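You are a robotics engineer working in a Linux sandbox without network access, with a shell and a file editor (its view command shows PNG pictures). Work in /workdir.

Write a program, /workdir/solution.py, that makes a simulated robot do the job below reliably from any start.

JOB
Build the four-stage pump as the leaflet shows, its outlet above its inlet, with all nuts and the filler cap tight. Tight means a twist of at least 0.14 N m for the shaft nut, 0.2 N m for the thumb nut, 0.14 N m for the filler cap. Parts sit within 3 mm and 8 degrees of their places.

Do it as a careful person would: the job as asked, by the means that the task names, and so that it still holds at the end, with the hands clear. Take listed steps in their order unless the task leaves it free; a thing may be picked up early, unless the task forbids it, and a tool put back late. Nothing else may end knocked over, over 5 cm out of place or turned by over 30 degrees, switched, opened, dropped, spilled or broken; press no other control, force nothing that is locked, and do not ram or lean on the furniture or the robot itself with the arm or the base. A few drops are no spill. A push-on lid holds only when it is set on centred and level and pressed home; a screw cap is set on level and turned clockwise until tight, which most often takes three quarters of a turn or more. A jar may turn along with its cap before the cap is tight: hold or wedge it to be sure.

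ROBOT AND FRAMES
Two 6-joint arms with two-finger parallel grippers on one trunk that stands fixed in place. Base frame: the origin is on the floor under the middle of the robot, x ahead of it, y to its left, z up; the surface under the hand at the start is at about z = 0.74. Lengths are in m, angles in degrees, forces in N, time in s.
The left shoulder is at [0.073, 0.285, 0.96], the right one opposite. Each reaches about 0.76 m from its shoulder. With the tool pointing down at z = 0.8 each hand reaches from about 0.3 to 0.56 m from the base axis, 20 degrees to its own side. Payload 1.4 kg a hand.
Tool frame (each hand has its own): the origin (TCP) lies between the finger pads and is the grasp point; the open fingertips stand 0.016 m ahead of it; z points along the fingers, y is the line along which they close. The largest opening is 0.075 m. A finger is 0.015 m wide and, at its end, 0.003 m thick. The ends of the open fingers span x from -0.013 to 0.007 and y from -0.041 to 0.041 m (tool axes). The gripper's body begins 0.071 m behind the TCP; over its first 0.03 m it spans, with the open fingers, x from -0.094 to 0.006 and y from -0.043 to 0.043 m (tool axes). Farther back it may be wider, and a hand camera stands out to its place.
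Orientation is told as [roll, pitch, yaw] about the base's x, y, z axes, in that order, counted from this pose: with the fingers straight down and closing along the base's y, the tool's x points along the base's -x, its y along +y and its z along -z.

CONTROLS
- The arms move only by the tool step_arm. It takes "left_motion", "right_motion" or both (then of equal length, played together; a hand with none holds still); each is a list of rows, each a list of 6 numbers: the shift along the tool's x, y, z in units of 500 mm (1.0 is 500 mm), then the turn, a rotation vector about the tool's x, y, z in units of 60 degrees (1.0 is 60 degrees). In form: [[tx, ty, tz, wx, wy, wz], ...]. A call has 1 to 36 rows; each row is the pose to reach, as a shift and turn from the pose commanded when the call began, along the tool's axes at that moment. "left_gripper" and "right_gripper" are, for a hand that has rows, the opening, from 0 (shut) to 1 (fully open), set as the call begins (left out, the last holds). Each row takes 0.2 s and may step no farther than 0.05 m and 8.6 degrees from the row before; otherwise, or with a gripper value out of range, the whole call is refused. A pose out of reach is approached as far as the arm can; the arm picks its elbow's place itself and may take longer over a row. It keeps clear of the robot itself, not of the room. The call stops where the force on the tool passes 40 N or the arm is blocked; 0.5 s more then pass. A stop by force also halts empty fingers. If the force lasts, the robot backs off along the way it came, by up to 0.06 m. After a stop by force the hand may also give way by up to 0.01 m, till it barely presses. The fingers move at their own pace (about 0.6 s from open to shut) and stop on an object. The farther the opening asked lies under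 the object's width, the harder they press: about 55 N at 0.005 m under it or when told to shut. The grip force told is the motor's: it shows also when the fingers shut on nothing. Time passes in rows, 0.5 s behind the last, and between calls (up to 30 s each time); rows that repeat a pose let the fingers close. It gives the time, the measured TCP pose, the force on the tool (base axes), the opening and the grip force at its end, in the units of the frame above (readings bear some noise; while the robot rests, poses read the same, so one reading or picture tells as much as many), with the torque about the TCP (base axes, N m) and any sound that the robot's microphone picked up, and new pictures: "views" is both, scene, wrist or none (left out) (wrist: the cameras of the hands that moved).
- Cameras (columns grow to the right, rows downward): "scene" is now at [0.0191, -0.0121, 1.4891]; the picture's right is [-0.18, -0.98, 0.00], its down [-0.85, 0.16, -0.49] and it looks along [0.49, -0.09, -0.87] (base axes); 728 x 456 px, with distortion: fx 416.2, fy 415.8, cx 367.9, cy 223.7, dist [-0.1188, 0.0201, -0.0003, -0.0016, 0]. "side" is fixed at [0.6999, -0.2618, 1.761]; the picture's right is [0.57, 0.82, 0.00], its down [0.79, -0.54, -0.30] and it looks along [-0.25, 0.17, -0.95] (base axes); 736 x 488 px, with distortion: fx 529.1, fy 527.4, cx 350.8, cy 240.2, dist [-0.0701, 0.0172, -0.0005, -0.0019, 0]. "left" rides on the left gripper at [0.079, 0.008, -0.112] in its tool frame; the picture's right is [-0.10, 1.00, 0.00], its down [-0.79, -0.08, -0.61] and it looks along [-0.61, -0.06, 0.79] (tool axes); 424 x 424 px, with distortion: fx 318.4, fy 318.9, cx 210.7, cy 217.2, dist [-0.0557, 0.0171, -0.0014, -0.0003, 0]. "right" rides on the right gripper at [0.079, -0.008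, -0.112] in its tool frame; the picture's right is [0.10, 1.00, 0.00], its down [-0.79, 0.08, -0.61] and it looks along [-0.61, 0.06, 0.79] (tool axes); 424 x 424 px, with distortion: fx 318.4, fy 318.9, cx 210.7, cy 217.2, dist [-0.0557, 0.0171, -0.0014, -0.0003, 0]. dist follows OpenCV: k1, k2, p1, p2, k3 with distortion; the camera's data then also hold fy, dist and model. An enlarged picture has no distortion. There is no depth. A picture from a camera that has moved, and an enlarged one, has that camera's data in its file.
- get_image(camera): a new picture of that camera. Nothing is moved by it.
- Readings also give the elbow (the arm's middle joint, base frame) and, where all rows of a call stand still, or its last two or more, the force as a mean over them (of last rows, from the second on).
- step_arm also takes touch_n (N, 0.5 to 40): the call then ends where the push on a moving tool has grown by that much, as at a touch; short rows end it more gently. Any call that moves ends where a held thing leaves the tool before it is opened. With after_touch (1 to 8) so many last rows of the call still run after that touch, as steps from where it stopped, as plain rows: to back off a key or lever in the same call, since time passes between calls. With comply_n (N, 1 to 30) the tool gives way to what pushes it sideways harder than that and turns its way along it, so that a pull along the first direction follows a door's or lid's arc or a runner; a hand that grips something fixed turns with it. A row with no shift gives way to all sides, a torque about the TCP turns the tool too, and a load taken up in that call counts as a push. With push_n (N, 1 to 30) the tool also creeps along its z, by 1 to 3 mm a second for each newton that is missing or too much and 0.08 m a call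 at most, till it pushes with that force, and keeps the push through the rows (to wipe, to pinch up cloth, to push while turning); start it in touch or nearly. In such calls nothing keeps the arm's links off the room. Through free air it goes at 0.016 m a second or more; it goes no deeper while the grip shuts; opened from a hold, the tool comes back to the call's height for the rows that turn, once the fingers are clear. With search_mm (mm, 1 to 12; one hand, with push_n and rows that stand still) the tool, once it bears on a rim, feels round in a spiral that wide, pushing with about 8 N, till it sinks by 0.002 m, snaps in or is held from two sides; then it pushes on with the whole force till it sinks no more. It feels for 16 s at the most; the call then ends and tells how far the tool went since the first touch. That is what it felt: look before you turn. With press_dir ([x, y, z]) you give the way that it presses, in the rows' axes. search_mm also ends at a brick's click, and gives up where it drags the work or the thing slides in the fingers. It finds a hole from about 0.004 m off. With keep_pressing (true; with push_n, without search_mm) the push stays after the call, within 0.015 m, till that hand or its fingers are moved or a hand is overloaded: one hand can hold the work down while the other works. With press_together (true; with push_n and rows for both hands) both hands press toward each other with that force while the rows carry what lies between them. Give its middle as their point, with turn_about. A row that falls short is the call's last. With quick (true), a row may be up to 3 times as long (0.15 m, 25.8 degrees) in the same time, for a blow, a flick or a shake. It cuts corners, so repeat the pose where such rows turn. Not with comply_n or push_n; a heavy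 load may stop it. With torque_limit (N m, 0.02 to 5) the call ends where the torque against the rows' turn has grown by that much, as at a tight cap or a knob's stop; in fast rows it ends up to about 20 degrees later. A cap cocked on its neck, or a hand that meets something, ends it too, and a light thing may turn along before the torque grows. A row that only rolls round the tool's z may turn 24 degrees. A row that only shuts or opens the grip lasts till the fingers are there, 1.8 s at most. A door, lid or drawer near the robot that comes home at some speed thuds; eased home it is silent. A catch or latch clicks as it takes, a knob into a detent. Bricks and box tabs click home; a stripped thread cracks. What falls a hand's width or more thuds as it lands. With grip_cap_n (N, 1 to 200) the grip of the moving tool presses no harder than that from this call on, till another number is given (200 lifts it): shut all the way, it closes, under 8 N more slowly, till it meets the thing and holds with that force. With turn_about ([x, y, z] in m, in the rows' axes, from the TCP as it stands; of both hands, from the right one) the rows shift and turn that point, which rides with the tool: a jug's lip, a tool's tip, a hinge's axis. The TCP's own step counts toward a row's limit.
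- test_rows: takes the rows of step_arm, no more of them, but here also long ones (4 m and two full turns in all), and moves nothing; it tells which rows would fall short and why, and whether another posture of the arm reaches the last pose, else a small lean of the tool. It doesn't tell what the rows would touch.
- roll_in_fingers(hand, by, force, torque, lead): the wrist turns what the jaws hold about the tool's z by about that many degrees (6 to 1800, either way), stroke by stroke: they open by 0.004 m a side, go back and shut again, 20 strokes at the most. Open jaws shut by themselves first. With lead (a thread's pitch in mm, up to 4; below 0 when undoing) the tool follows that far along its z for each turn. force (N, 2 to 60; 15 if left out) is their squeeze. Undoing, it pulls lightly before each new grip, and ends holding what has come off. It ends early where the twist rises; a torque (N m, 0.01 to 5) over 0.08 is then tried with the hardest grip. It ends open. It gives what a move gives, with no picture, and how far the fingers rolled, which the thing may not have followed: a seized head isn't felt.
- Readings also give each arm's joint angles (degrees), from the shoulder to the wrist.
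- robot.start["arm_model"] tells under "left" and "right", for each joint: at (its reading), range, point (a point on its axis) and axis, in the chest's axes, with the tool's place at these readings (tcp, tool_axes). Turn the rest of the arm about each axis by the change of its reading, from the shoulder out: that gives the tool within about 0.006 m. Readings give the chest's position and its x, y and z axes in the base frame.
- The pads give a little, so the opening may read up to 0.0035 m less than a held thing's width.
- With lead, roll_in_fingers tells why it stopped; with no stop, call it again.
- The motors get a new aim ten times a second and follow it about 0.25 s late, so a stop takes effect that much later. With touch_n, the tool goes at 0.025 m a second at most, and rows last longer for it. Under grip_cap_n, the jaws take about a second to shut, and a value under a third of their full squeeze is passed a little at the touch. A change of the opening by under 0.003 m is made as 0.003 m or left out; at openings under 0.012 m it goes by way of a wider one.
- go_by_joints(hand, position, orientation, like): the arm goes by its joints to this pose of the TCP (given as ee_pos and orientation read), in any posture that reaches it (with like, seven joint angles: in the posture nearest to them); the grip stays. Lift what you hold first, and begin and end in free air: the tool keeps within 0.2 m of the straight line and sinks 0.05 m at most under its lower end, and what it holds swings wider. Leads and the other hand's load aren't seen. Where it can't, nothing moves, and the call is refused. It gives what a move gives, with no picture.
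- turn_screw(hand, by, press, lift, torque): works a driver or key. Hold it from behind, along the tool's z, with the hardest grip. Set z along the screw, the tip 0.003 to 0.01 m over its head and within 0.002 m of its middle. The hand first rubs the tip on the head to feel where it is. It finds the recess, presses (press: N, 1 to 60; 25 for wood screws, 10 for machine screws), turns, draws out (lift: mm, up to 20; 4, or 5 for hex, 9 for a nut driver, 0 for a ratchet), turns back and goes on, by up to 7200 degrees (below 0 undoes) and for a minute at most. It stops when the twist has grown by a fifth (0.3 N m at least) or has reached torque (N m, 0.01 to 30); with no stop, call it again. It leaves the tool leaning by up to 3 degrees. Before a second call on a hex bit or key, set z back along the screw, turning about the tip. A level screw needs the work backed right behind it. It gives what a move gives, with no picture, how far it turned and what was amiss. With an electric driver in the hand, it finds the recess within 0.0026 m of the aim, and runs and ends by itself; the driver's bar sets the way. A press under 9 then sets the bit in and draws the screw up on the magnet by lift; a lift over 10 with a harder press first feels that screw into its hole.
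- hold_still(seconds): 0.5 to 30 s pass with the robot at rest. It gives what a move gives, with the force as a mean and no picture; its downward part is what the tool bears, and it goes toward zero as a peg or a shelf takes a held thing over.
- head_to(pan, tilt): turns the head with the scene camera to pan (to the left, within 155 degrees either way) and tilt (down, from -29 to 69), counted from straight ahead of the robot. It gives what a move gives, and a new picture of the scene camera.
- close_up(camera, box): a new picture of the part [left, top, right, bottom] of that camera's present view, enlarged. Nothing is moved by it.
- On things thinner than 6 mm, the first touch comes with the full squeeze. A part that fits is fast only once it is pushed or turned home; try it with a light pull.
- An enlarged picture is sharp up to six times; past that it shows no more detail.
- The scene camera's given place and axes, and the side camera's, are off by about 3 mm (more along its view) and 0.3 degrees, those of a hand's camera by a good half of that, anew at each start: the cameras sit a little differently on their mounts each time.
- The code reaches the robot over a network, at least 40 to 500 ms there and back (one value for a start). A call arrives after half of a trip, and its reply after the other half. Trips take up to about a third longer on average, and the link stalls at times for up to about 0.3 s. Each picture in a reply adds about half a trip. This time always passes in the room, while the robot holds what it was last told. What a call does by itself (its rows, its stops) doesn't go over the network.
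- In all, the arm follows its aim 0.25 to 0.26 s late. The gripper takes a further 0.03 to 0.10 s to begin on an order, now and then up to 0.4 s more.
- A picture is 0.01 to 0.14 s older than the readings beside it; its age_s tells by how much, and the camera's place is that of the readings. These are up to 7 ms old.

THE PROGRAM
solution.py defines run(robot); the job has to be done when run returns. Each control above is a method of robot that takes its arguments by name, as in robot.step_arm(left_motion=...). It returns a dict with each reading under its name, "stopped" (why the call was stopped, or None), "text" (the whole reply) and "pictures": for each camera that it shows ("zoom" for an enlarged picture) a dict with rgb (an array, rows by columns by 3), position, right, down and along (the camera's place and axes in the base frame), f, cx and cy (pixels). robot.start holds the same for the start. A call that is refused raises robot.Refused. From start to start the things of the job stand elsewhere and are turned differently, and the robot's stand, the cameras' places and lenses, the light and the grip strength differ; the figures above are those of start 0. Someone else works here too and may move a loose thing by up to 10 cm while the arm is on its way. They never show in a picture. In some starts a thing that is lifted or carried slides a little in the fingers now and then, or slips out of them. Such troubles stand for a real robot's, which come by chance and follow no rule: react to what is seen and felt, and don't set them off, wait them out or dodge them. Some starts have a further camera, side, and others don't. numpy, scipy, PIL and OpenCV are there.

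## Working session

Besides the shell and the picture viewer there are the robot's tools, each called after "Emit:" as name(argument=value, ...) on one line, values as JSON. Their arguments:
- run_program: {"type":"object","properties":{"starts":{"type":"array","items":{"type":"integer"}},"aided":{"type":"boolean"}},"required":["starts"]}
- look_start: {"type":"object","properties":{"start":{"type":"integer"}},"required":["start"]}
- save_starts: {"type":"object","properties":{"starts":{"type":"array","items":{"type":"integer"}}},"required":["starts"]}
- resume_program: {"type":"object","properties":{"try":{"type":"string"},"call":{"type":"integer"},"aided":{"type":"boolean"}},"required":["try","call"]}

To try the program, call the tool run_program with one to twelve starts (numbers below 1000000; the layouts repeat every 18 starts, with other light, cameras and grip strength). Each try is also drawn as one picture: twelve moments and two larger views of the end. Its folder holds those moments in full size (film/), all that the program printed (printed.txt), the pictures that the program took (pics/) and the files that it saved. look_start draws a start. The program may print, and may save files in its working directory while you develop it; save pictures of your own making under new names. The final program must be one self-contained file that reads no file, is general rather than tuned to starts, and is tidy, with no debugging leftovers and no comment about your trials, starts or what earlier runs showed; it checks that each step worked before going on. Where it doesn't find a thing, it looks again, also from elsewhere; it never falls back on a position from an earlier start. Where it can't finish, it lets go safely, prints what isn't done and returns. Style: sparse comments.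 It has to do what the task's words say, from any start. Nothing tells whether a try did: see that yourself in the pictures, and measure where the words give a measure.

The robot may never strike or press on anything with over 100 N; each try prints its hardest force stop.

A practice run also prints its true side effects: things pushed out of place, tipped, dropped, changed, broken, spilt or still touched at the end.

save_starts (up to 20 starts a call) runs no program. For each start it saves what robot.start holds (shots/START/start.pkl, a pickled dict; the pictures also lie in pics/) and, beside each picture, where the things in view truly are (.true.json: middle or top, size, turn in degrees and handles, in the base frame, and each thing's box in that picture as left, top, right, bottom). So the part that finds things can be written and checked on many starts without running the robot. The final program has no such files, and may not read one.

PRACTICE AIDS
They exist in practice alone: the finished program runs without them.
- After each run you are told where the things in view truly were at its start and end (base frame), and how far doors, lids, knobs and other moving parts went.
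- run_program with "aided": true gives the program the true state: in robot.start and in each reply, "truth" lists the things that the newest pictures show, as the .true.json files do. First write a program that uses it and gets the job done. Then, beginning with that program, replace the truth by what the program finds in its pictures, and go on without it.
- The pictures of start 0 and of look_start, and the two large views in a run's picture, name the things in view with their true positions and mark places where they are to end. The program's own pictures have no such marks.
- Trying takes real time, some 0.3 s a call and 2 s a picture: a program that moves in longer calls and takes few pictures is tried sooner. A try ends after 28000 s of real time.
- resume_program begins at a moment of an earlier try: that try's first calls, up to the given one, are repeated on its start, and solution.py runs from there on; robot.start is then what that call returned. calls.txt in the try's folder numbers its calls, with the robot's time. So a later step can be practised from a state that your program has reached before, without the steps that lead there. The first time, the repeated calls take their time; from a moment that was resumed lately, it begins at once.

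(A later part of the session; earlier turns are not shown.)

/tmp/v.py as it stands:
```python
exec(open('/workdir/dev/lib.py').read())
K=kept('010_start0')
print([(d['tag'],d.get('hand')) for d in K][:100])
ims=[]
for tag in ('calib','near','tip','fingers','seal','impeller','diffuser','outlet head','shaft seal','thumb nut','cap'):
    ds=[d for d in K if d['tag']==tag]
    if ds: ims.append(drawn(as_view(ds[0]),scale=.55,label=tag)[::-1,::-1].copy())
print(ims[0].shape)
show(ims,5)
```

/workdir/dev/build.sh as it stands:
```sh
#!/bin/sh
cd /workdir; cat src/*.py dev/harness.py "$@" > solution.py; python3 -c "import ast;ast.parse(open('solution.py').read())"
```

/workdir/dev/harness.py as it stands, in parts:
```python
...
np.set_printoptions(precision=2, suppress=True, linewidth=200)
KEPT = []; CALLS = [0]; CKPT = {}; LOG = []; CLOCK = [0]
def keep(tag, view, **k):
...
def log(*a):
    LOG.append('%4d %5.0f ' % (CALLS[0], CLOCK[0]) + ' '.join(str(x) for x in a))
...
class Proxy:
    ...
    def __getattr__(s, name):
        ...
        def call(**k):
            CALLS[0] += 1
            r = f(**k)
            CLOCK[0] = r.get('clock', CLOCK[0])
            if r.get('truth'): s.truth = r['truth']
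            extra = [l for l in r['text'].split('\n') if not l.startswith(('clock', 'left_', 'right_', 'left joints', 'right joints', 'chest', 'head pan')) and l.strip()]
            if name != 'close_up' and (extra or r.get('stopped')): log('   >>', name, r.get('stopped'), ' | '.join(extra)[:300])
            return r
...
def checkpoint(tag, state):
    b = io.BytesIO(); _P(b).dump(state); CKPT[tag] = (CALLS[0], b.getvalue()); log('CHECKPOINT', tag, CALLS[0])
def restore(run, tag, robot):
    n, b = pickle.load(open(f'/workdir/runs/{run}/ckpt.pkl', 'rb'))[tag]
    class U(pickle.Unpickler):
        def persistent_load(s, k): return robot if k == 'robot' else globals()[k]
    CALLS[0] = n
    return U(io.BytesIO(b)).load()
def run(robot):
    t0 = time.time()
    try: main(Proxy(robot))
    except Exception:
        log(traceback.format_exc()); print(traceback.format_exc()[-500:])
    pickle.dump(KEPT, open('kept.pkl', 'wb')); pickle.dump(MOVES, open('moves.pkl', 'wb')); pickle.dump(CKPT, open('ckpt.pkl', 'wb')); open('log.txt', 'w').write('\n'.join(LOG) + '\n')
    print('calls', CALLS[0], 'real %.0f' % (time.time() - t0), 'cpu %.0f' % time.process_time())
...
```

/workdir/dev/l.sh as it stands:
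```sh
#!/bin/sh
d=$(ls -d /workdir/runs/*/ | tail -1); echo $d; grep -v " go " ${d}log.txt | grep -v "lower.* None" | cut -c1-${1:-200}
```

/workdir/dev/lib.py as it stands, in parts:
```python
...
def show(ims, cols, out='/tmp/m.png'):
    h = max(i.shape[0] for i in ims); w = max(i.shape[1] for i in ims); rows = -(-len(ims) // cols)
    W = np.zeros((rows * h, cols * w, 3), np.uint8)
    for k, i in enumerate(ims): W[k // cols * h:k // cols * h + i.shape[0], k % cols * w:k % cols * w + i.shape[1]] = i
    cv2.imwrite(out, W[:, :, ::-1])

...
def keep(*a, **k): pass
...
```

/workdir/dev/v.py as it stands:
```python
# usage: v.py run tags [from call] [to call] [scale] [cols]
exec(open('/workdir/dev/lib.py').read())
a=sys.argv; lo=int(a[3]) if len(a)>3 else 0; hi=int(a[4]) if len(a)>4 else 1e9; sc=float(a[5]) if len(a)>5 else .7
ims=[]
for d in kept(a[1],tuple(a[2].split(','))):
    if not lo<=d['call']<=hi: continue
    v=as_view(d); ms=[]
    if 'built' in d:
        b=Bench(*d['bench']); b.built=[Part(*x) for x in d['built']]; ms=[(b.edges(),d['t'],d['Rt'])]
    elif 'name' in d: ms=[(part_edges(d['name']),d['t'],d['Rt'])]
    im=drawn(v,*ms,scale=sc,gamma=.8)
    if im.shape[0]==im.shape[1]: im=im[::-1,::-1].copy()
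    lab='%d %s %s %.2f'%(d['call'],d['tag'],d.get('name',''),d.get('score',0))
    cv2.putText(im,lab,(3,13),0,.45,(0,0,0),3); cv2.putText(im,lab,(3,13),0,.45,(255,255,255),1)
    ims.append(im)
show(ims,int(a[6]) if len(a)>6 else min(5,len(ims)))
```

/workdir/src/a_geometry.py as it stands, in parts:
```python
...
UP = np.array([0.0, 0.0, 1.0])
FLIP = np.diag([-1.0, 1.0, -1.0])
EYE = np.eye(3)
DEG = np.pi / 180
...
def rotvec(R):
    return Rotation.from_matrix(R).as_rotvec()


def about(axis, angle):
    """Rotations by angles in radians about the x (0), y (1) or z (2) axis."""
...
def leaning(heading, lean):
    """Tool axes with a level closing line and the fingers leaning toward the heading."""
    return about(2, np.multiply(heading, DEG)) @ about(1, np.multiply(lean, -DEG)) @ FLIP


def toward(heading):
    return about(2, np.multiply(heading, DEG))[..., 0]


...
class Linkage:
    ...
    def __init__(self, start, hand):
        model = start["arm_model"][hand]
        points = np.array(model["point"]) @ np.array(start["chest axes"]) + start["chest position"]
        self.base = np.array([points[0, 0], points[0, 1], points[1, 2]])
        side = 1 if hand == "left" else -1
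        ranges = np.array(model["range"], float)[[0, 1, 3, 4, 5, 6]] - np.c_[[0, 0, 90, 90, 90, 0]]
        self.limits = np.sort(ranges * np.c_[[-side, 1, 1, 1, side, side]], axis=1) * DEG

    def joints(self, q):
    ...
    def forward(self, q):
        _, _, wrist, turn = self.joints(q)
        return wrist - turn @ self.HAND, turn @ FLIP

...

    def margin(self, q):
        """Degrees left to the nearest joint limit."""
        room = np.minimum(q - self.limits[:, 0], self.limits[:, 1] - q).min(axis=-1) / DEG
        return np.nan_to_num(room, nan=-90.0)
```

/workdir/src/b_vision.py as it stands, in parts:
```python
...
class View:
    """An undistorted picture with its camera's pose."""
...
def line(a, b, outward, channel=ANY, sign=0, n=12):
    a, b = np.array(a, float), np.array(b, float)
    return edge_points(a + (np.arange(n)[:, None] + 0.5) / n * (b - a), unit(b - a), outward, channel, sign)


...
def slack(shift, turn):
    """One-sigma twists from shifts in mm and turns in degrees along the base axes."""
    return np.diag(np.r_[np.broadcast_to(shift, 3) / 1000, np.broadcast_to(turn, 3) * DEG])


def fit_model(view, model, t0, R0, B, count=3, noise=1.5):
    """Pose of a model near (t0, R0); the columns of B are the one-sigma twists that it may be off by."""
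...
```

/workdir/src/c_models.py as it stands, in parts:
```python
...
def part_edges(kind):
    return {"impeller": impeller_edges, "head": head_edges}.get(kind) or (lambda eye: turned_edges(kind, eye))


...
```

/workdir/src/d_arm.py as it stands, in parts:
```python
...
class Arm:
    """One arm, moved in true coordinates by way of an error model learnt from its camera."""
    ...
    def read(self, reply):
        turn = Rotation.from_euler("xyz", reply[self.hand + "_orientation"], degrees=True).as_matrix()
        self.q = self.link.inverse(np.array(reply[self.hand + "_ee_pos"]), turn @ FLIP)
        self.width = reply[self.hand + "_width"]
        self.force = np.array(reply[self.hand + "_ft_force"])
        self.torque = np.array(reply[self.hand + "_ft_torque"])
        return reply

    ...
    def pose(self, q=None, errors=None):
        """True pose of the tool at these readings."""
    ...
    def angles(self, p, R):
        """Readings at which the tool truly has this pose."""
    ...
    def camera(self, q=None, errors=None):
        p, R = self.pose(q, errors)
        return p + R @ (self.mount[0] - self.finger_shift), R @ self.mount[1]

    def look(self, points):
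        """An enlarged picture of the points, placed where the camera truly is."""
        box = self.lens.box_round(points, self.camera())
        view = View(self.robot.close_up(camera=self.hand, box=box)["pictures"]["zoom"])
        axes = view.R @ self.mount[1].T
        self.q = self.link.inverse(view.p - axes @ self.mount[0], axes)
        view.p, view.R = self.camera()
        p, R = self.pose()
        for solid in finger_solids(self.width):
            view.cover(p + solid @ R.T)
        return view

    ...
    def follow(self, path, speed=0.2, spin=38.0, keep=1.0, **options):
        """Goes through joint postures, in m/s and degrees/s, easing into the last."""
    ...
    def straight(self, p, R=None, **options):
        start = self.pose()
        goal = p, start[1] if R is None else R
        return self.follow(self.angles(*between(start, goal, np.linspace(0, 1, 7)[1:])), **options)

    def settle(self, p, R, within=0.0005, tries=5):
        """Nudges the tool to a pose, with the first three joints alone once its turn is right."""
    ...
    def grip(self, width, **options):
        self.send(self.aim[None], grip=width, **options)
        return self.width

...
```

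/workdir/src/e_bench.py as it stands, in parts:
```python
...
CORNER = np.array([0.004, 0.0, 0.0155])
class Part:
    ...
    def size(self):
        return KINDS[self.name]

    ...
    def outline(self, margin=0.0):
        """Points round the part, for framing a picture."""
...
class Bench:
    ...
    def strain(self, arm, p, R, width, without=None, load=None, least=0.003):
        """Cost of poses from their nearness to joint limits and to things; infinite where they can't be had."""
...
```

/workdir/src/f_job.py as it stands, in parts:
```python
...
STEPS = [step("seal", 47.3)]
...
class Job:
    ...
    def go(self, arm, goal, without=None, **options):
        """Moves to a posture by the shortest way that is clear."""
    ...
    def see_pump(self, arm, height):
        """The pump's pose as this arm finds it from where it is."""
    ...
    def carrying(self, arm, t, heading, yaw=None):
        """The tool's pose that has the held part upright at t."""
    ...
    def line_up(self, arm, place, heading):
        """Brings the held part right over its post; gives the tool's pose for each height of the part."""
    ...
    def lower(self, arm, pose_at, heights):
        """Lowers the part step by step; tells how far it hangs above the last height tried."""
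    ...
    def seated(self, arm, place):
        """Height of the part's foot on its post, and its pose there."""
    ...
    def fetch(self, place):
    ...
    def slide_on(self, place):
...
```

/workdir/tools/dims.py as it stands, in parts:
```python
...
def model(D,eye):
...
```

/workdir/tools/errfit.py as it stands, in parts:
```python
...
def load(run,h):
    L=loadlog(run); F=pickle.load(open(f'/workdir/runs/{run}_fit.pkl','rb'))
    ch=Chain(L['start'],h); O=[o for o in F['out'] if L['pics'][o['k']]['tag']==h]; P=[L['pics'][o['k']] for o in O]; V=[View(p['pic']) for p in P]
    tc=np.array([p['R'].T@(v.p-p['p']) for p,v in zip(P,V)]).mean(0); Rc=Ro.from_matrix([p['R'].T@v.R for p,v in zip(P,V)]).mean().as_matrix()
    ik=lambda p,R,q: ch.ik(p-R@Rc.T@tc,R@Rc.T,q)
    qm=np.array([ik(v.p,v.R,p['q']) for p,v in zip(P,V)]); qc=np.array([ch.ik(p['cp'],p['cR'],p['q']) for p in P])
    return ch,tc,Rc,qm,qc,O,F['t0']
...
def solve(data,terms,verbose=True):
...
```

```bash
cd /workdir; cat > /tmp/f.py <<'E'
exec(open('/workdir/dev/lib.py').read())
np.set_printoptions(precision=2,floatmode='fixed',sign=' ')
M=pickle.load(open('runs/014_start0/moves.pkl','rb'))+pickle.load(open('runs/015_start0/moves.pkl','rb'))
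M=[m for m in M if m[1]=='right']
A0,Q0,W,A1,Q1=(np.array([m[k] for m in M])/DEG for k in (2,3,4,5,6)); sp=np.array([m[7] for m in M])
W_=900;ims=[]
for j in range(6):
    im=np.full((330,330,3),255,np.uint8); cv2.line(im,(165,0),(165,330),(0,0,0)); cv2.line(im,(0,165),(330,165),(0,0,0))
    for k in (-1,-.5,.5,1): cv2.line(im,(0,165+int(k*130)),(330,165+int(k*130)),(200,200,200)); cv2.line(im,(165+int(k*65),0),(165+int(k*65),330),(200,200,200))
    for x,y,s in zip(np.clip(A1[:,j]-Q0[:,j],-2.4,2.4),A1[:,j]-Q1[:,j],sp): cv2.circle(im,(int(165+x*65),int(165-y*130)),2,(255,0,0) if s>.05 else (0,0,255),-1)
    ims.append(im)
show(ims,3)
L=A1-Q1; d=np.clip(A1-Q0,-.5,.5)
r=L-d*(L*d).sum(0)/(d*d).sum(0); print((L*d).sum(0)/(d*d).sum(0)*.5, r.std(0)); print(np.corrcoef(r.T)); print([np.corrcoef(r[:-1,j],r[1:,j])[0,1].round(2) for j in range(6)])
E
python3 /tmp/f.py
```

```text
[ 0.14  0.44  0.27  0.13  0.26  0.15] [ 0.12  0.30  0.46  0.40  0.15  0.15]
[[ 1.00  0.05  0.04  0.03 -0.66 -0.65]
 [ 0.05  1.00 -0.47  0.37 -0.10 -0.14]
 [ 0.04 -0.47  1.00 -0.76 -0.05 -0.05]
 [ 0.03  0.37 -0.76  1.00 -0.00 -0.06]
 [-0.66 -0.10 -0.05 -0.00  1.00  0.65]
 [-0.65 -0.14 -0.05 -0.06  0.65  1.00]]
[np.float64(0.34), np.float64(0.49), np.float64(0.1), np.float64(0.3), np.float64(0.08), np.float64(0.23)]
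```

View /tmp/m.png

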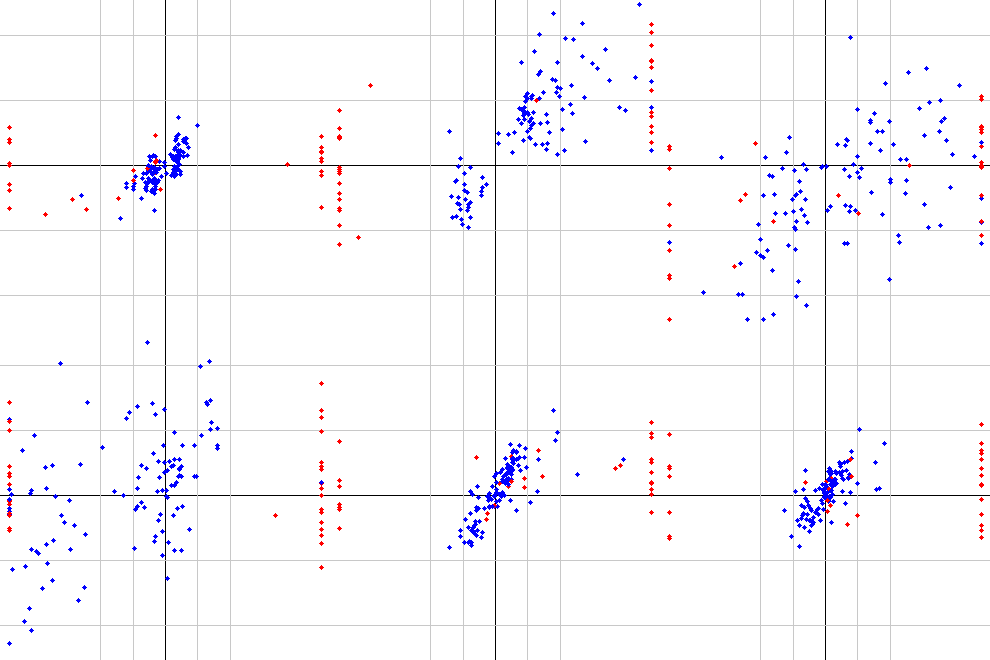

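```bash
cd /workdir; python3 - <<'E'
s=open('src/a_geometry.py').read()
s=s.replace('''        ranges = np.array(model["range"], float)[[0, 1, 3, 4, 5, 6]] - np.c_[[0, 0, 90, 90, 90, 0]]
        self.limits = np.sort(ranges * np.c_[[-side, 1, 1, 1, side, side]], axis=1) * DEG
''','''        self.signs = np.array([-side, 1, 1, 1, side, side])
        self.limits = np.sort(self.from_readings(np.transpose(model["range"])).T, axis=1)

    def from_readings(self, readings):
        return (np.array(readings, float)[..., [0, 1, 3, 4, 5, 6]] - [0, 0, 90, 90, 90, 0]) * self.signs * DEG
''')
open('src/a_geometry.py','w').write(s)
s=open('src/d_arm.py').read()
a=s.index('        turn = Rotation.from_euler("xyz", reply'); b=s.index('        self.width = reply')
s=s[:a]+'''        """Takes in a reply; the tool's place refines the rounded joint readings."""
        q = self.link.from_readings(reply[self.hand + "_joint angles"])
        p = self.link.forward(q + np.vstack([np.zeros(6), 1e-3 * np.eye(6)]))[0]
        J = (p[1:] - p[0]).T / 1e-3
        self.q = q + J.T @ np.linalg.solve(J @ J.T + 0.01 * EYE, reply[self.hand + "_ee_pos"] - p[0])
'''+s[b:]
a=s.index('        view = View(self.robot.close_up'); b=s.index('        view.p, view.R = self.camera()')
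s=s[:a]+'''        view = View(self.read(self.robot.close_up(camera=self.hand, box=box))["pictures"]["zoom"])
'''+s[b:]
open('src/d_arm.py','w').write(s)
E
cat >> dev/harness.py <<'E'
RAW = []
_read = Arm.read
def _rawread(self, reply):
    RAW.append((CALLS[0], self.hand, reply[self.hand + '_joint angles'], reply[self.hand + '_ee_pos'], reply[self.hand + '_orientation'], {k: (v['position'], v['right'], v['down'], v['along']) for k, v in reply.get('pictures', {}).items()}))
    return _read(self, reply)
Arm.read = _rawread
E
sed -i "s/pickle.dump(MOVES, open('moves.pkl', 'wb'));/pickle.dump(MOVES, open('moves.pkl', 'wb')); pickle.dump(RAW, open('raw.pkl', 'wb'));/" dev/harness.py
cat > /tmp/main.py <<'E'
def main(robot):
    job = restore('015_start0', 10, robot)
    for a in job.arms: a.link.signs = np.array([-a.side, 1, 1, 1, a.side, a.side])
    b = job.bench; arm = job.arms[0]; place = STEPS[9]
    part = b.built.pop()
    z = job.seated(arm, place)
    top = 0.107 + 0.028
    R = leaning(-5, 45)
    at = lambda z, d=np.zeros(3): b.at(0, z) + d - R @ CORNER
    job.go(arm, arm.angles(at(top + .01), R), grip=0.03)
    view, pump = job.see_pump(arm, .13)
    at = lambda z, d=np.zeros(3): pump.t + z * UP + d - R @ CORNER
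    log('settle', arm.settle(at(top + .004), R))
    arm.straight(at(top - .004), R, speed=.02); log('press', (arm.pose()[0] - at(top)) * 1e3, arm.force)
    for k in range(1):
        pts = [at(top - .005, .002 * toward(a)) for a in range(0, 400, 45)] + [at(top - .005)]
        for p in pts:
            arm.follow(arm.angles(p, R), speed=.02); log('wiggle', (arm.pose()[0] - at(top)) * 1e3, arm.force)
    arm.straight(at(top + .01), R, speed=.05)
    job.seated(arm, place)
    b.built.append(part)
    checkpoint(10, job)
    job.slide_on(STEPS[10])
    checkpoint(11, job)
    place = STEPS[11]
    try: plan = job.fetch(place)
    except Trouble:
        x = [x for x in robot.truth if x['name'] == 'shaft nut'] if robot.truth else [dict(centre=[.402, -.406])]
        part = [p for p in b.loose if p.name == 'shaft nut'][0]; part.t[:2] = np.array(x[0]['centre'][:2]) + [.0036, -.0014]
        plan = job.fetch(place)
    checkpoint('nut', (job, plan))
E
dev/build.sh dev/common.py /tmp/main.py
```

```text
(no output)
```

Emit:
resume_program(try="015_start0", call=374, aided=true)

```text
start 0: the program ran to its end; ended at 491 s after 2 calls; force stops 0; side effects: none; picture: runs/016_start0/film.png
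truly, at the start (base frame, m): shaft seal middle [0.38, -0.219, 0.749], turned -79.0 degrees; impeller middle [0.674, -0.286, 0.746], turned -144.0 degrees; shaft sleeve middle [0.39, -0.271, 0.75], turned -79.0 degrees; diffuser middle [0.345, -0.001, 0.754], turned -63.0 degrees; impeller middle [0.548, -0.261, 0.746], turned 38.0 degrees; shaft sleeve middle [0.401, -0.323, 0.75], turned -79.0 degrees; diffuser middle [0.521, 0.19, 0.754], turned 155.0 degrees; impeller middle [0.608, -0.175, 0.746], turned 96.0 degrees; shaft sleeve middle [0.411, -0.375, 0.75], turned -79.0 degrees; diffuser middle [0.513, 0.092, 0.754], turned -82.0 degrees; impeller middle [0.589, -0.388, 0.746], turned 178.0 degrees; diffuser middle [0.639, 0.125, 0.754], turned 162.0 degrees; outlet head middle [0.349, 0.17, 0.76], turned -122.0 degrees; rod collar middle [0.326, -0.23, 0.748], turned -79.0 degrees; rod collar middle [0.336, -0.282, 0.748], turned -79.0 degrees; shaft nut middle [0.422, -0.427, 0.751], turned -79.0 degrees
truly, at the end (base frame, m): impeller middle [0.674, -0.286, 0.746], turned -144.0 degrees; diffuser middle [0.49, -0.05, 0.806], turned -50.0 degrees; diffuser middle [0.49, -0.048, 0.86], turned 114.0 degrees; impeller middle [0.49, -0.05, 0.85], turned 150.0 degrees; shaft sleeve middle [0.49, -0.05, 0.862], turned -81.0 degrees; diffuser middle [0.489, -0.05, 0.83], turned -119.0 degrees; diffuser middle [0.639, 0.125, 0.754], turned 162.0 degrees; outlet head middle [0.349, 0.17, 0.76], turned -122.0 degrees; rod collar middle [0.326, -0.23, 0.748], turned -79.0 degrees; rod collar middle [0.337, -0.282, 0.748], turned -79.0 degrees; shaft nut middle [0.402, -0.406, 0.751], turned -82.0 degrees; thumb nut middle [0.347, -0.334, 0.751], turned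 -79.0 degrees; thumb nut middle [0.357, -0.386, 0.751], turned -79.0 degrees; filler cap middle [0.368, -0.438, 0.751], turned -79.0 degrees; pump foot middle [0.49, -0.05, 0.842], turned -90.0 degrees; blue kitting tray middle [0.374, -0.329, 0.746], turned -79.0 degrees
hand, box=box))["pictures"]["zoom"])
                ~~~~~~~~~^^^^^^^^^^^^^^^^^^^^^^^^^^^^^^^^^^^^^^^^^^^^^^^^
  File "solution.py", line 1294, in _rawread
    RAW.append((CALLS[0], self.hand, reply[self.hand + '_joint angles'], reply[self.hand + '_ee_pos'], reply[self.hand + '_orientation'], {k: (v['position'], v['right'], v['down'], v['along']) for k, v in reply.get('pictures', {}).items()}))
                                     ~~~~~^^^^^^^^^^^^^^^^^^^^^^^^^^^^^
KeyError: 'left_joint angles'

calls 376 real 1 cpu 0
```

```bash
cd /workdir; dev/l.sh
```

```text
/workdir/runs/016_start0/
 376   490 Traceback (most recent call last):
  File "solution.py", line 1279, in run
    try: main(Proxy(robot))
         ~~~~^^^^^^^^^^^^^^
  File "solution.py", line 1323, in main
    z = job.seated(arm, place)
  File "solution.py", line 1203, in seated
    _, pump = self.see_pump(arm, place.seat + 0.03)
              ~~~~~~~~~~~~~^^^^^^^^^^^^^^^^^^^^^^^^
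  File "solution.py", line 1073, in see_pump
    view = arm.look(box_points(bench.at(0, height), [0.03, 0.06, 0.07]))
  File "solution.py", line 658, in look
    view = View(self.read(self.robot.close_up(camera=self.hand, box=box))["pictures"]["zoom"])
                ~~~~~~~~~^^^^^^^^^^^^^^^^^^^^^^^^^^^^^^^^^^^^^^^^^^^^^^^^
  File "solution.py", line 1294, in _rawread
    RAW.append((CALLS[0], self.hand, reply[self.hand + '_joint angles'], reply[self.hand + '_ee_pos'], reply[self.hand + '_orientation'], {k: (v['position'], v['right'], v['down'], v['along']) for k, 
                                     ~~~~~^^^^^^^^^^^^^^^^^^^^^^^^^^^^^
KeyError: 'left_joint angles'
```

```bash
cd /workdir; python3 - <<'E'
s=open('src/a_geometry.py').read()
s=s.replace('''    def margin(self, q):''','''    def refined(self, q, p, R):
        """Joint angles near q that agree with a measured pose."""
        places, axes = self.forward(q + np.vstack([np.zeros(6), 1e-3 * np.eye(6)]))
        misses = np.c_[(p - places) / 0.0001, rotvec(R @ axes.transpose(0, 2, 1)) / (0.04 * DEG)]
        J = (misses[0] - misses[1:]).T / 1e-3
        return q + np.linalg.solve(J.T @ J + np.eye(6) / (0.06 * DEG) ** 2, J.T @ misses[0])

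    def margin(self, q):''')
open('src/a_geometry.py','w').write(s)
s=open('src/d_arm.py').read()
a=s.index('        """Takes in a reply'); b=s.index('        self.width = reply')
s=s[:a]+'''        turn = Rotation.from_euler("xyz", reply[self.hand + "_orientation"], degrees=True).as_matrix()
        self.q = self.link.refined(self.link.from_readings(reply[self.hand + "_joint angles"]),
                                   reply[self.hand + "_ee_pos"], turn @ FLIP)
'''+s[b:]
a=s.index('        view = View(self.read(self.robot.close_up'); b=s.index('        view.p, view.R = self.camera()')
s=s[:a]+'''        view = View(self.robot.close_up(camera=self.hand, box=box)["pictures"]["zoom"])
        axes = view.R @ self.mount[1].T
        self.q = self.link.refined(self.q, view.p - axes @ self.mount[0], axes)
'''+s[b:]
open('src/d_arm.py','w').write(s)
s=open('dev/harness.py').read()
s=s[:s.index('RAW = []')]
s=s.replace("            CLOCK[0] = r.get","            RAW.append((CALLS[0], name, {k: v for k, v in r.items() if k not in ('pictures', 'text', 'truth')}, {k: (v['position'], v['right'], v['down'], v['along']) for k, v in r.get('pictures', {}).items()}))\n            CLOCK[0] = r.get").replace("KEPT = [];","RAW = []; KEPT = [];")
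open('dev/harness.py','w').write(s)
E
dev/build.sh dev/common.py /tmp/main.py
```

```text
(no output)
```

Emit:
resume_program(try="015_start0", call=374, aided=true)

```text
start 0: the program ran to its end; ended at 579 s after 70 calls; force stops 0; side effects: st lock is still touched; picture: runs/017_start0/film.png
truly, at the start (base frame, m): shaft seal middle [0.38, -0.219, 0.749], turned -79.0 degrees; impeller middle [0.674, -0.286, 0.746], turned -144.0 degrees; shaft sleeve middle [0.39, -0.271, 0.75], turned -79.0 degrees; diffuser middle [0.345, -0.001, 0.754], turned -63.0 degrees; impeller middle [0.548, -0.261, 0.746], turned 38.0 degrees; shaft sleeve middle [0.401, -0.323, 0.75], turned -79.0 degrees; diffuser middle [0.521, 0.19, 0.754], turned 155.0 degrees; impeller middle [0.608, -0.175, 0.746], turned 96.0 degrees; shaft sleeve middle [0.411, -0.375, 0.75], turned -79.0 degrees; diffuser middle [0.513, 0.092, 0.754], turned -82.0 degrees; impeller middle [0.589, -0.388, 0.746], turned 178.0 degrees; diffuser middle [0.639, 0.125, 0.754], turned 162.0 degrees; outlet head middle [0.349, 0.17, 0.76], turned -122.0 degrees; rod collar middle [0.326, -0.23, 0.748], turned -79.0 degrees; rod collar middle [0.336, -0.282, 0.748], turned -79.0 degrees; shaft nut middle [0.422, -0.427, 0.751], turned -79.0 degrees
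truly, at the end (base frame, m): impeller middle [0.49, -0.05, 0.874], turned -90.0 degrees; diffuser middle [0.489, -0.05, 0.806], turned -50.0 degrees; diffuser middle [0.489, -0.051, 0.854], turned 114.0 degrees; shaft sleeve middle [0.489, -0.05, 0.862], turned -81.0 degrees; diffuser middle [0.489, -0.051, 0.83], turned -119.0 degrees; diffuser middle [0.639, 0.125, 0.754], turned 162.0 degrees; outlet head middle [0.349, 0.17, 0.76], turned -122.0 degrees; rod collar middle [0.326, -0.23, 0.748], turned -79.0 degrees; rod collar middle [0.337, -0.282, 0.748], turned -79.0 degrees; shaft nut middle [0.402, -0.405, 0.776], turned -82.0 degrees; thumb nut middle [0.347, -0.334, 0.751], turned -79.0 degrees; thumb nut middle [0.357, -0.386, 0.751], turned -79.0 degrees; filler cap middle [0.368, -0.438, 0.751], turned -79.0 degrees; blue kitting tray middle [0.374, -0.329, 0.746], turned -79.0 degrees; pump foot middle [0.49, -0.05, 0.842], turned -90.0 degrees
calls 444 real 68 cpu 2
```

```bash
cd /workdir; dev/l.sh
```

```text
/workdir/runs/017_start0/
 376   490 pump 0.62 [1.21 1.87 0.26] [0.03 0.09 0.13]
 377   490 seated diffuser 0.30 [  0.95   0.73 107.4 ] [-1.52  0.92  0.07]
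 379   493 pump 0.63 [0.88 2.14 0.6 ] [-0.    0.18  0.1 ]
 384   500 settle 0.0006022803094343596
 385   502 press [ 1.67 -1.14 -1.79] [ 0.5 -0.3  2.1]
 386   503 wiggle [ 3.01 -1.84 -1.74] [-2.4  2.7  0.6]
 387   505 wiggle [ 3.44 -1.56 -1.6 ] [ 6.2 -6.6 -0.4]
 388   506 wiggle [ 1.78  0.46 -1.63] [ 1.2 -2.4  0.9]
 389   507 wiggle [-0.65 -0.46 -1.58] [ 3.  -2.4  0.7]
 390   509 wiggle [-1.53 -1.34 -1.93] [-1.2  2.9  0.9]
 391   510 wiggle [ 0.38 -1.9  -1.82] [-1.6  2.3  0.1]
 392   511 wiggle [ 0.93 -3.33 -1.75] [-2.6  3.4  0.1]
 393   512 wiggle [ 2.37 -2.31 -1.98] [-0.5  0.2  1. ]
 394   514 wiggle [ 2.8  -1.97 -1.94] [-2.   1.2  1.3]
 395   515 wiggle [ 2.14 -2.44 -1.67] [ 2.1 -2.8  1. ]
 398   518 pump 0.66 [0.72 1.6  0.45] [0.02 0.15 0.13]
 399   518 seated diffuser 0.66 [ -0.11   0.19 100.32] [0.1  0.62 0.06]
 399   518 CHECKPOINT 10 399
 402   527 sight impeller 0.67 [ 6.65  1.71 -0.15] [  -0.24   -0.12 -143.53]
 402   527 plan impeller right {'cost': 5.667, 'lean': 30.0, 'pick': 6.344, 'place': 59.805, 'lowest': 0.13}
 404   529 sight impeller 0.60 [-0.12 -1.93  0.22] [  -0.35   -0.21 -143.8 ]
 408   535 gripped impeller miss 0.6 width 45.7 [-0.47 -1.06  0.75] [-0.2  0.6 -0.4]
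 411   541 held impeller 0.55 [ 0.76  0.04 -0.15] [0.5  0.3  0.05]
 412   541 pump 0.51 [ 0.39 -0.21 -0.34] [0.06 0.1  0.11]
 418   548 lined up 0.7
 419   548 held impeller 0.57 [ 0.11 -0.03 -0.15] [0.11 0.13 0.07]
 420   548 pump 0.45 [ 0.01 -0.88  0.02] [ 0.08 -0.01  0.04]
 427   557 pump 0.54 [ 1.14 -0.77 -0.5 ] [-0.03  0.03 -0.04]
 428   557 seated impeller 0.61 [ -0.23   1.41 129.87] [-0.26  0.62 30.13]
 428   557 CHECKPOINT 11 428
 430   561 sight shaft nut 0.08 [-12.18  14.8   -2.7 ] [  0.15   0.42 -78.08]
 432   563 sight shaft nut 0.64 [-0.9   1.09  2.57] [ -0.23  -0.31 -68.6 ]
 432   563 plan shaft nut right {'cost': 3.088, 'lean': 20.0, 'pick': -12.11, 'place': -0.151, 'lowest': 0.142}
 434   565 sight shaft nut 0.71 [-0.76  0.19 -0.19] [ -0.67  -0.31 -68.68]
 443   577 gripped shaft nut miss 1.4 width 17.9 [ 1.33 -0.28  0.91] [-0.4  1.6  0.7]
 444   579 CHECKPOINT nut 444
```

```bash
cd /workdir; cat > /tmp/main.py <<'E'
def nut_z(job, arm, place, z):
    view, pump = job.see_pump(arm, z)
    part = Part(place.name, pump.t + pump.R @ [0, place.y, z], pump.R)
    view = arm.look(part.outline(0.008))
    fit = max((fit_model(view, part_edges(part.name), part.t, about(2, y * DEG), slack([0.5, 0.5, 2], [1, 1, 3])) for y in np.arange(0, part.size.period, 6)), key=lambda f: f.score)
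    t = (fit.t - pump.t) @ pump.R
    keep('nut', view, name=place.name, t=fit.t, Rt=fit.R, score=fit.score)
    log('NUT %.2f' % fit.score, t * 1e3, rotvec(fit.R) / DEG)
    return t[2]
def main(robot):
    job, plan = restore('017_start0', 'nut', robot)
    arm = plan.arm; place = STEPS[11]
    pose_at = job.line_up(arm, place, 35)
    turns = np.arange(-90, 91, 5.)
    P = [pose_at(.145, t) for t in turns]
    log('strain', list(zip(turns + 35, job.bench.strain(arm, np.array([p[0] for p in P]), np.array([p[1] for p in P]), .03).round(1).tolist())))
    checkpoint('lined', (job, plan))
    z = job.lower(arm, pose_at, place.entry - np.array([0.002, 0.005, .008, .011, .014]))
    log('z', z, arm.pose()[0] - pose_at(z)[0])
    z = nut_z(job, arm, place, z)
    for k in range(6):
        arm.follow([arm.angles(*pose_at(z - .002, t)) for t in np.linspace(0, -50, 6)[1:]], spin=35)
        p, R = pose_at(z, -50); log('stroke', (arm.pose()[0] - p) * 1e3, rotvec(arm.pose()[1] @ R.T) / DEG, arm.force, arm.torque, arm.width)
        arm.grip(.028)
        arm.follow([arm.angles(*pose_at(z, t)) for t in np.linspace(-50, 0, 6)[1:]], spin=40)
        z = nut_z(job, arm, place, z)
        arm.grip(.012); log('width', arm.width, arm.force, arm.torque)
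E
dev/build.sh dev/common.py /tmp/main.py
```

```text
(no output)
```

Emit:
resume_program(try="017_start0", call=444)

```text
start 0: the program ran to its end; ended at 644 s after 53 calls; force stops 0; side effects: st lock is still touched; picture: runs/018_start0/film.png
truly, at the start (base frame, m): shaft seal middle [0.38, -0.219, 0.749], turned -79.0 degrees; impeller middle [0.674, -0.286, 0.746], turned -144.0 degrees; shaft sleeve middle [0.39, -0.271, 0.75], turned -79.0 degrees; diffuser middle [0.345, -0.001, 0.754], turned -63.0 degrees; impeller middle [0.548, -0.261, 0.746], turned 38.0 degrees; shaft sleeve middle [0.401, -0.323, 0.75], turned -79.0 degrees; diffuser middle [0.521, 0.19, 0.754], turned 155.0 degrees; impeller middle [0.608, -0.175, 0.746], turned 96.0 degrees; shaft sleeve middle [0.411, -0.375, 0.75], turned -79.0 degrees; diffuser middle [0.513, 0.092, 0.754], turned -82.0 degrees; impeller middle [0.589, -0.388, 0.746], turned 178.0 degrees; diffuser middle [0.639, 0.125, 0.754], turned 162.0 degrees; outlet head middle [0.349, 0.17, 0.76], turned -122.0 degrees; rod collar middle [0.326, -0.23, 0.748], turned -79.0 degrees; rod collar middle [0.336, -0.282, 0.748], turned -79.0 degrees; shaft nut middle [0.422, -0.427, 0.751], turned -79.0 degrees
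truly, at the end (base frame, m): impeller middle [0.489, -0.05, 0.874], turned -90.0 degrees; diffuser middle [0.489, -0.049, 0.806], turned -50.0 degrees; diffuser middle [0.489, -0.05, 0.854], turned 114.0 degrees; shaft sleeve middle [0.489, -0.05, 0.862], turned -81.0 degrees; diffuser middle [0.489, -0.05, 0.83], turned -119.0 degrees; diffuser middle [0.639, 0.125, 0.754], turned 162.0 degrees; outlet head middle [0.349, 0.17, 0.76], turned -122.0 degrees; rod collar middle [0.326, -0.23, 0.748], turned -79.0 degrees; rod collar middle [0.337, -0.282, 0.748], turned -79.0 degrees; shaft nut middle [0.49, -0.05, 0.894], turned 28.0 degrees; thumb nut middle [0.347, -0.334, 0.751], turned -79.0 degrees; thumb nut middle [0.357, -0.386, 0.751], turned -79.0 degrees; filler cap middle [0.368, -0.438, 0.751], turned -79.0 degrees; pump foot middle [0.49, -0.05, 0.842], turned -90.0 degrees; pump leaflet middle [0.805, 0.015, 0.873], turned -95.0 degrees; blue kitting tray middle [0.374, -0.329, 0.746], turned -79.0 degrees
calls 497 real 87 cpu 2
```

```bash
cd /workdir; grep -v " go " $(ls -d runs/*/ | tail -1)log.txt | sed 's/np.float64//g' | cut -c1-700; python3 dev/v.py $(ls runs | tail -1) held,nut 0 1000 .6 5
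```

```text
 446   582 held shaft nut 0.75 [-0.04 -0.01 -0.2 ] [ 0.5   0.15 -0.1 ]
 447   582 pump 0.61 [-0.52  0.94  0.33] [-0.07 -0.09  0.03]
 453   591 lined up 1.5
 454   591 held shaft nut 0.73 [ 0.05  0.   -0.05] [0.04 0.03 0.1 ]
 455   591 pump 0.60 [-0.38  0.13  0.49] [-0.03 -0.03 -0.02]
 455   591 strain [((-55.0), 2.5), ((-50.0), 1.6), ((-45.0), 1.4), ((-40.0), 1.3), ((-35.0), 1.3), ((-30.0), 1.3), ((-25.0), 1.3), ((-20.0), 1.3), ((-15.0), 1.3), ((-10.0), 1.3), ((-5.0), 1.3), ((0.0), 1.3), ((5.0), 1.3), ((10.0), 1.3), ((15.0), 1.3), ((20.0), 1.3), ((25.0), 1.3), ((30.0), 1.3), ((35.0), 1.3), ((40.0), 1.3), ((45.0), 1.3), ((50.0), 1.3), ((55.0), 1.3), ((60.0), 1.3), ((65.0), 1.3), ((70.0), 1.3), ((75.0), 1.3), ((80.0), 1.3), ((85.0), 1.3), ((90.0), 1.3), ((95.0), 1.3), ((100.0), 1.4), ((105.0), 1.7), ((110.0), 2.7), ((115.0), inf), ((120.0), inf), ((125.0), inf)]
 455   591 CHECKPOINT lined 455
 456   592 lower 152.4 [-0.11 -1.41 -0.34] [2.9 1.9 0. ] None 
 457   594 lower 149.4 [-0.63  0.22  0.2 ] [1.2 0.8 0.8] None 
 458   595 lower 146.4 [ 0.39 -1.72  3.04] [-8.3 -2.6 -1.4] None 
 459   596 lower 143.4 [-1.12  0.78  5.6 ] [0.5 0.4 4.3] None 
 459   596 z 0.14905159545849592 [-0.  0.  0.]
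 460   596 pump 0.60 [-0.88  0.98 -0.11] [-0.06 -0.05  0.  ]
 461   596 NUT 0.68 [ -0.06   0.01 149.75] [0.09 0.05 4.28]
 462   599 stroke [ 0.39  1.74 -0.34] [ 0.23 -0.74  0.33] [-2.  -1.6 -1.1] [-0.23  0.17  0.05] 0.0178
 465   602 pump 0.59 [ 0.12 -1.37  0.16] [ 0.    0.01 -0.06]
 466   602 NUT 0.68 [ -0.29   0.18 149.95] [0.25 0.17 4.93]
 467   604 width 0.0181 [-4.4 -1.8  0.1] [-0.05 -0.13 -0.06]
 468   607 stroke [ 0.61  1.35 -0.07] [-0.08 -0.44  0.18] [-8.5 -5.8  0.2] [ 0.13 -0.15  0.1 ] 0.0181
 471   611 pump 0.59 [ 0.13 -0.9   0.  ] [-0.03  0.01 -0.07]
 472   611 NUT 0.69 [ -0.29   0.16 149.56] [0.3  0.13 6.18]
 473   613 width 0.0179 [-1.5 -0.9 -0.4] [ 0.02  0.06 -0.05]
 474   615 stroke [-0.25  1.35 -1.13] [ 0.11 -0.3   0.33] [-3.5 -1.8 -1. ] [-0.21 -0.05  0.02] 0.0178
 477   618 pump 0.60 [ 0.32 -0.91  0.14] [ 0.   -0.04 -0.05]
 478   618 NUT 0.66 [ -0.19   0.1  149.48] [0.23 0.13 9.96]
 479   620 width 0.0179 [-6.  -2.6  0.4] [-0.08 -0.13 -0.04]
 480   623 stroke [ 0.88  0.96 -0.76] [ 0.11 -0.4   0.33] [-9.9 -6.9 -0.8] [-0.28  0.06  0.03] 0.0179
 483   627 pump 0.60 [ 0.14 -0.77  0.55] [-0.03 -0.03 -0.04]
 484   627 NUT 0.69 [ -0.2   -0.05 149.1 ] [ 0.2   0.05 10.52]
 485   628 width 0.0181 [-3.8 -1.5  0.7] [-0.12 -0.13 -0.09]
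 486   631 stroke [ 0.16  1.83 -0.9 ] [-0.03 -0.56  0.49] [-3.5 -2.9  0.5] [-0.1   0.04  0.06] 0.0181
 489   634 pump 0.59 [-1.33  0.98  0.08] [-0.14 -0.07  0.1 ]
 490   634 NUT 0.70 [  1.03  -1.42 149.34] [ 0.13  0.1  12.29]
 491   636 width 0.0178 [-2.6 -1.4  0.4] [0.05 0.04 0.  ]
 492   638 stroke [-0.24  1.99 -0.95] [ 0.06 -0.7   0.47] [-4.1 -2.8  0.5] [-0.17  0.06  0.06] 0.0178
 495   642 pump 0.60 [ 0.05 -0.75  0.13] [-0.04 -0.03 -0.03]
 496   642 NUT 0.73 [ -0.11  -0.01 149.08] [-0.12 -0.06 13.99]
 497   644 width 0.018 [9.7 6.4 3.7] [-0.17  0.1   0.  ]
```

View /tmp/m.png

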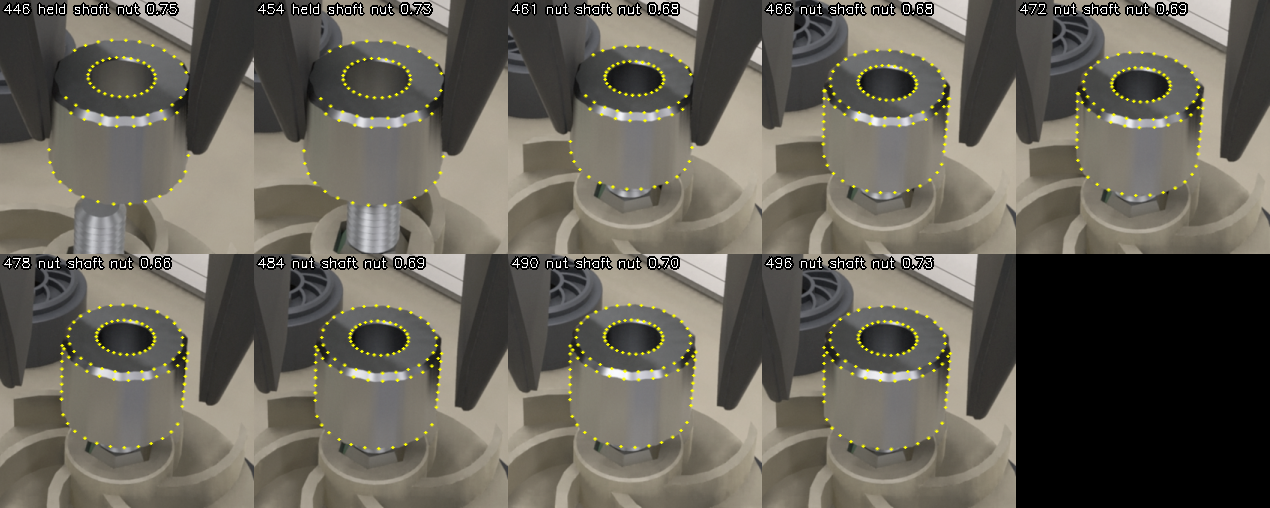

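```bash
cd /workdir; python3 - <<'E'
s=open('/tmp/main.py').read()
s=s[:s.index('def main')]
open('dev/common.py','a').write(s)
E
cat > /tmp/main.py <<'E'
def main(robot):
    job, plan = restore('018_start0', 'lined', robot)
    arm = plan.arm; place = STEPS[11]
    _, pump = job.see_pump(arm, .14)
    pose_at = lambda z, turn=0: job.carrying(arm, pump.t + pump.R @ [0, place.y, z], 35 + turn)
    z = job.lower(arm, pose_at, place.entry - np.array([0.002, 0.005, .008, .011, .014])) + .0005
    a = 0
    for k in range(20):
        ok = arm.follow([arm.angles(*pose_at(z - .0015, t)) for t in np.linspace(a, -80, 16)[1:]], spin=40, torque_limit=.4)
        z = max(z - (a + 80) / 360 * .00125, .142); a = 70
        p, R = pose_at(z, -80); log('stroke z %.1f' % (z * 1e3), (arm.pose()[0] - p) * 1e3, rotvec(arm.pose()[1] @ R.T) / DEG, arm.force, arm.torque, arm.width)
        if not ok: break
        arm.grip(.028)
        arm.follow([arm.angles(*pose_at(z, t)) for t in np.linspace(-80, a, 16)[1:]], spin=42)
        if k % 3 == 0: z = nut_z(job, arm, place, z)
        arm.grip(.012)
        checkpoint(k, (job, plan, pump, z))
    checkpoint('stopped', (job, plan, pump, z))
    print(arm.reply['text'])
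    nut_z(job, arm, place, z)
E
dev/build.sh dev/common.py /tmp/main.py
```

```text
(no output)
```

Emit:
resume_program(try="018_start0", call=455)

```text
start 0: the program ran to its end; ended at 779 s after 78 calls; force stops 0; side effects: st lock is still touched; picture: runs/019_start0/film.png
truly, at the start (base frame, m): shaft seal middle [0.38, -0.219, 0.749], turned -79.0 degrees; impeller middle [0.674, -0.286, 0.746], turned -144.0 degrees; shaft sleeve middle [0.39, -0.271, 0.75], turned -79.0 degrees; diffuser middle [0.345, -0.001, 0.754], turned -63.0 degrees; impeller middle [0.548, -0.261, 0.746], turned 38.0 degrees; shaft sleeve middle [0.401, -0.323, 0.75], turned -79.0 degrees; diffuser middle [0.521, 0.19, 0.754], turned 155.0 degrees; impeller middle [0.608, -0.175, 0.746], turned 96.0 degrees; shaft sleeve middle [0.411, -0.375, 0.75], turned -79.0 degrees; diffuser middle [0.513, 0.092, 0.754], turned -82.0 degrees; impeller middle [0.589, -0.388, 0.746], turned 178.0 degrees; diffuser middle [0.639, 0.125, 0.754], turned 162.0 degrees; outlet head middle [0.349, 0.17, 0.76], turned -122.0 degrees; rod collar middle [0.326, -0.23, 0.748], turned -79.0 degrees; rod collar middle [0.336, -0.282, 0.748], turned -79.0 degrees; shaft nut middle [0.422, -0.427, 0.751], turned -79.0 degrees
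truly, at the end (base frame, m): impeller middle [0.489, -0.05, 0.875], turned -94.0 degrees; diffuser middle [0.489, -0.05, 0.806], turned -50.0 degrees; diffuser middle [0.489, -0.051, 0.854], turned 114.0 degrees; diffuser middle [0.489, -0.05, 0.83], turned -120.0 degrees; diffuser middle [0.639, 0.125, 0.754], turned 162.0 degrees; outlet head middle [0.349, 0.17, 0.76], turned -122.0 degrees; rod collar middle [0.326, -0.23, 0.748], turned -79.0 degrees; rod collar middle [0.337, -0.282, 0.748], turned -79.0 degrees; shaft nut middle [0.49, -0.05, 0.888], turned -70.0 degrees; thumb nut middle [0.347, -0.334, 0.751], turned -79.0 degrees; pump foot middle [0.49, -0.05, 0.842], turned -90.0 degrees; pump leaflet middle [0.805, 0.015, 0.873], turned -95.0 degrees; blue kitting tray middle [0.374, -0.329, 0.746], turned -79.0 degrees
clock: 778.1
left_ee_pos: [0.2196, 0.4699, 0.9809]
left_orientation: [-0.2, -19.8, 30.0]
left_ft_force: [0.1, 0.3, 0.0]
left_ft_torque: [0.02, 0.02, 0.04]
left_width: 0.0302
left_gripper_force: 0.0
left_joint angles: [-48.0, -16.9, 0.0, 118.4, 59.7, 83.8, -17.0]
left_elbow: [0.022, 0.2578, 1.2131]
right_ee_pos: [0.4916, -0.0422, 0.9031]
right_orientation: [-2.0, -19.5, 92.6]
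right_ft_force: [-3.2, -2.0, -0.7]
right_ft_torque: [0.04, 0.03, -0.05]
right_width: 0.0175
right_gripper_force: 55.2
right_joint angles: [29.7, 51.0, 0.0, 48.0, 69.9, 73.7, -60.9]
right_elbow: [0.256, -0.1881, 1.126]
right joints allow a turn about the tool's z of: [180.0, -50.0]
chest position: [-0.0, -0.0002, 0.9602]
chest axes: [[1.0, 0.0, 0.0], [0.0, 1.0, 0.0], [0.0, 0.0, 1.0]]
head pan, tilt: [0.0, 55.9]
stopped in row 3 (right hand): the torque grew by the amount asked; the commanded pose is now the measured one
calls 533 real 292 cpu 3
```

```bash
cd /workdir; dev/l.sh 250 | grep -v pump
```

```text
/workdir/runs/019_start0/
 461   600 stroke z 149.6 [ 2.01  2.26 -0.16] [ 0.13 -0.95  0.53] [2.6 1.8 2.1] [-0.2   0.34  0.01] 0.0179
 465   605 NUT 0.73 [  0.22  -0.21 150.08] [ 0.42  0.12 25.59]
 466   606 CHECKPOINT 0 466
 467   611 stroke z 149.6 [ 4.23 -0.18 -0.41] [-0.13 -1.1   0.29] [-4.  -2.4  0.1] [ 0.   -0.1   0.09] 0.0178
 470   618 CHECKPOINT 1 470
 471   623 stroke z 149.0 [ 4.22 -0.1  -1.72] [-0.3  -1.22  0.39] [-10.3  -8.3   0.7] [-0.05  0.    0.12] 0.0176
 474   630 CHECKPOINT 2 474
 475   635 stroke z 148.5 [ 4.32 -0.23  1.43] [-0.05 -1.33 -0.11] [-8.2 -6.5  0.2] [-0.06 -0.09  0.06] 0.0178
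 479   640 NUT 0.74 [  0.2   -0.5  148.28] [ 0.48 -0.   11.74]
 480   642 CHECKPOINT 3 480
 481   647 stroke z 147.8 [4.06 0.38 0.2 ] [-0.02 -1.31  0.8 ] [-3.4 -3.4  0.1] [-0.26  0.31  0.05] 0.0178
 484   654 CHECKPOINT 4 484
 485   659 stroke z 147.2 [4.25 0.38 1.12] [-0.04 -1.32  0.37] [ 1.2 -0.1  1.2] [ 0.07 -0.07  0.04] 0.0178
 488   666 CHECKPOINT 5 488
 489   670 stroke z 146.7 [4.22 0.42 0.04] [-0.01 -1.47  0.74] [7.  4.4 3. ] [-0.33  0.31  0.11] 0.0178
 493   676 NUT 0.73 [  0.24  -0.56 146.7 ] [ 0.56  0.06 23.93]
 494   678 CHECKPOINT 6 494
 495   683 stroke z 146.2 [4.07 0.55 0.44] [ 0.09 -1.41  0.58] [3.1 1.1 2.2] [-0.35  0.4   0.07] 0.0178
 498   690 CHECKPOINT 7 498
 499   694 stroke z 145.7 [3.82 1.01 0.1 ] [-0.1  -1.24  0.57] [-1.5 -1.2 -0.9] [-0.14  0.09  0.09] 0.0178
 502   701 CHECKPOINT 8 502
 503   706 stroke z 145.1 [ 4.44  0.79 -1.11] [-0.23 -1.24  0.6 ] [ 0.6 -0.3 -0.2] [-0.25  0.28 -0.06] 0.0176
 507   712 NUT 0.72 [  0.38  -0.6  144.53] [ 0.46  0.1  13.93]
 508   714 CHECKPOINT 9 508
 509   718 stroke z 144.0 [ 4.97 -0.52  0.99] [-0.31 -1.45  0.36] [-6.6 -5.4  0.4] [-0.09 -0.06  0.09] 0.0176
 512   726 CHECKPOINT 10 512
 513   731 stroke z 143.5 [ 5.31 -0.74 -0.32] [-0.37 -1.31  0.46] [-10.3  -8.3   0. ] [-0.11  0.05  0.03] 0.0176
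 516   738 CHECKPOINT 11 516
 517   743 stroke z 143.0 [ 4.52  0.07 -0.93] [-0.24 -1.24  0.51] [-1.5 -1.2 -0.4] [-0.26  0.34  0.01] 0.0178
 521   748 NUT 0.71 [  0.03  -0.19 143.98] [0.5  0.21 0.39]
 522   751 CHECKPOINT 12 522
 523   756 stroke z 143.5 [ 3.9   1.24 -0.76] [-0.22 -1.15  0.27] [11.4  7.8  2.6] [-0.21  0.31  0.08] 0.0176
 526   763 CHECKPOINT 13 526
 527   769 stroke z 142.9 [ 4.08  0.17 -0.23] [-0.35 -0.9   0.97] [-12.1  -9.1  -0.6] [ 0.05 -0.21  0.28] 0.0176
 530   777 CHECKPOINT 14 530
 531   778    >> step_arm stopped in row 3 (right hand): the torque grew by the amount asked; the commanded pose is now the measured one stopped in row 3 (right hand): the torque grew by the amount asked; the commanded pose is now the measured one
 531   778 stroke z 142.4 [ 1.63  0.97 -0.11] [ -0.82  -0.67 135.12] [-3.2 -2.  -0.7] [ 0.04  0.03 -0.05] 0.0175
 531   778 CHECKPOINT stopped 531
 533   778 NUT 0.39 [  0.23   0.03 141.25] [ 0.24 -0.36 19.01]
```

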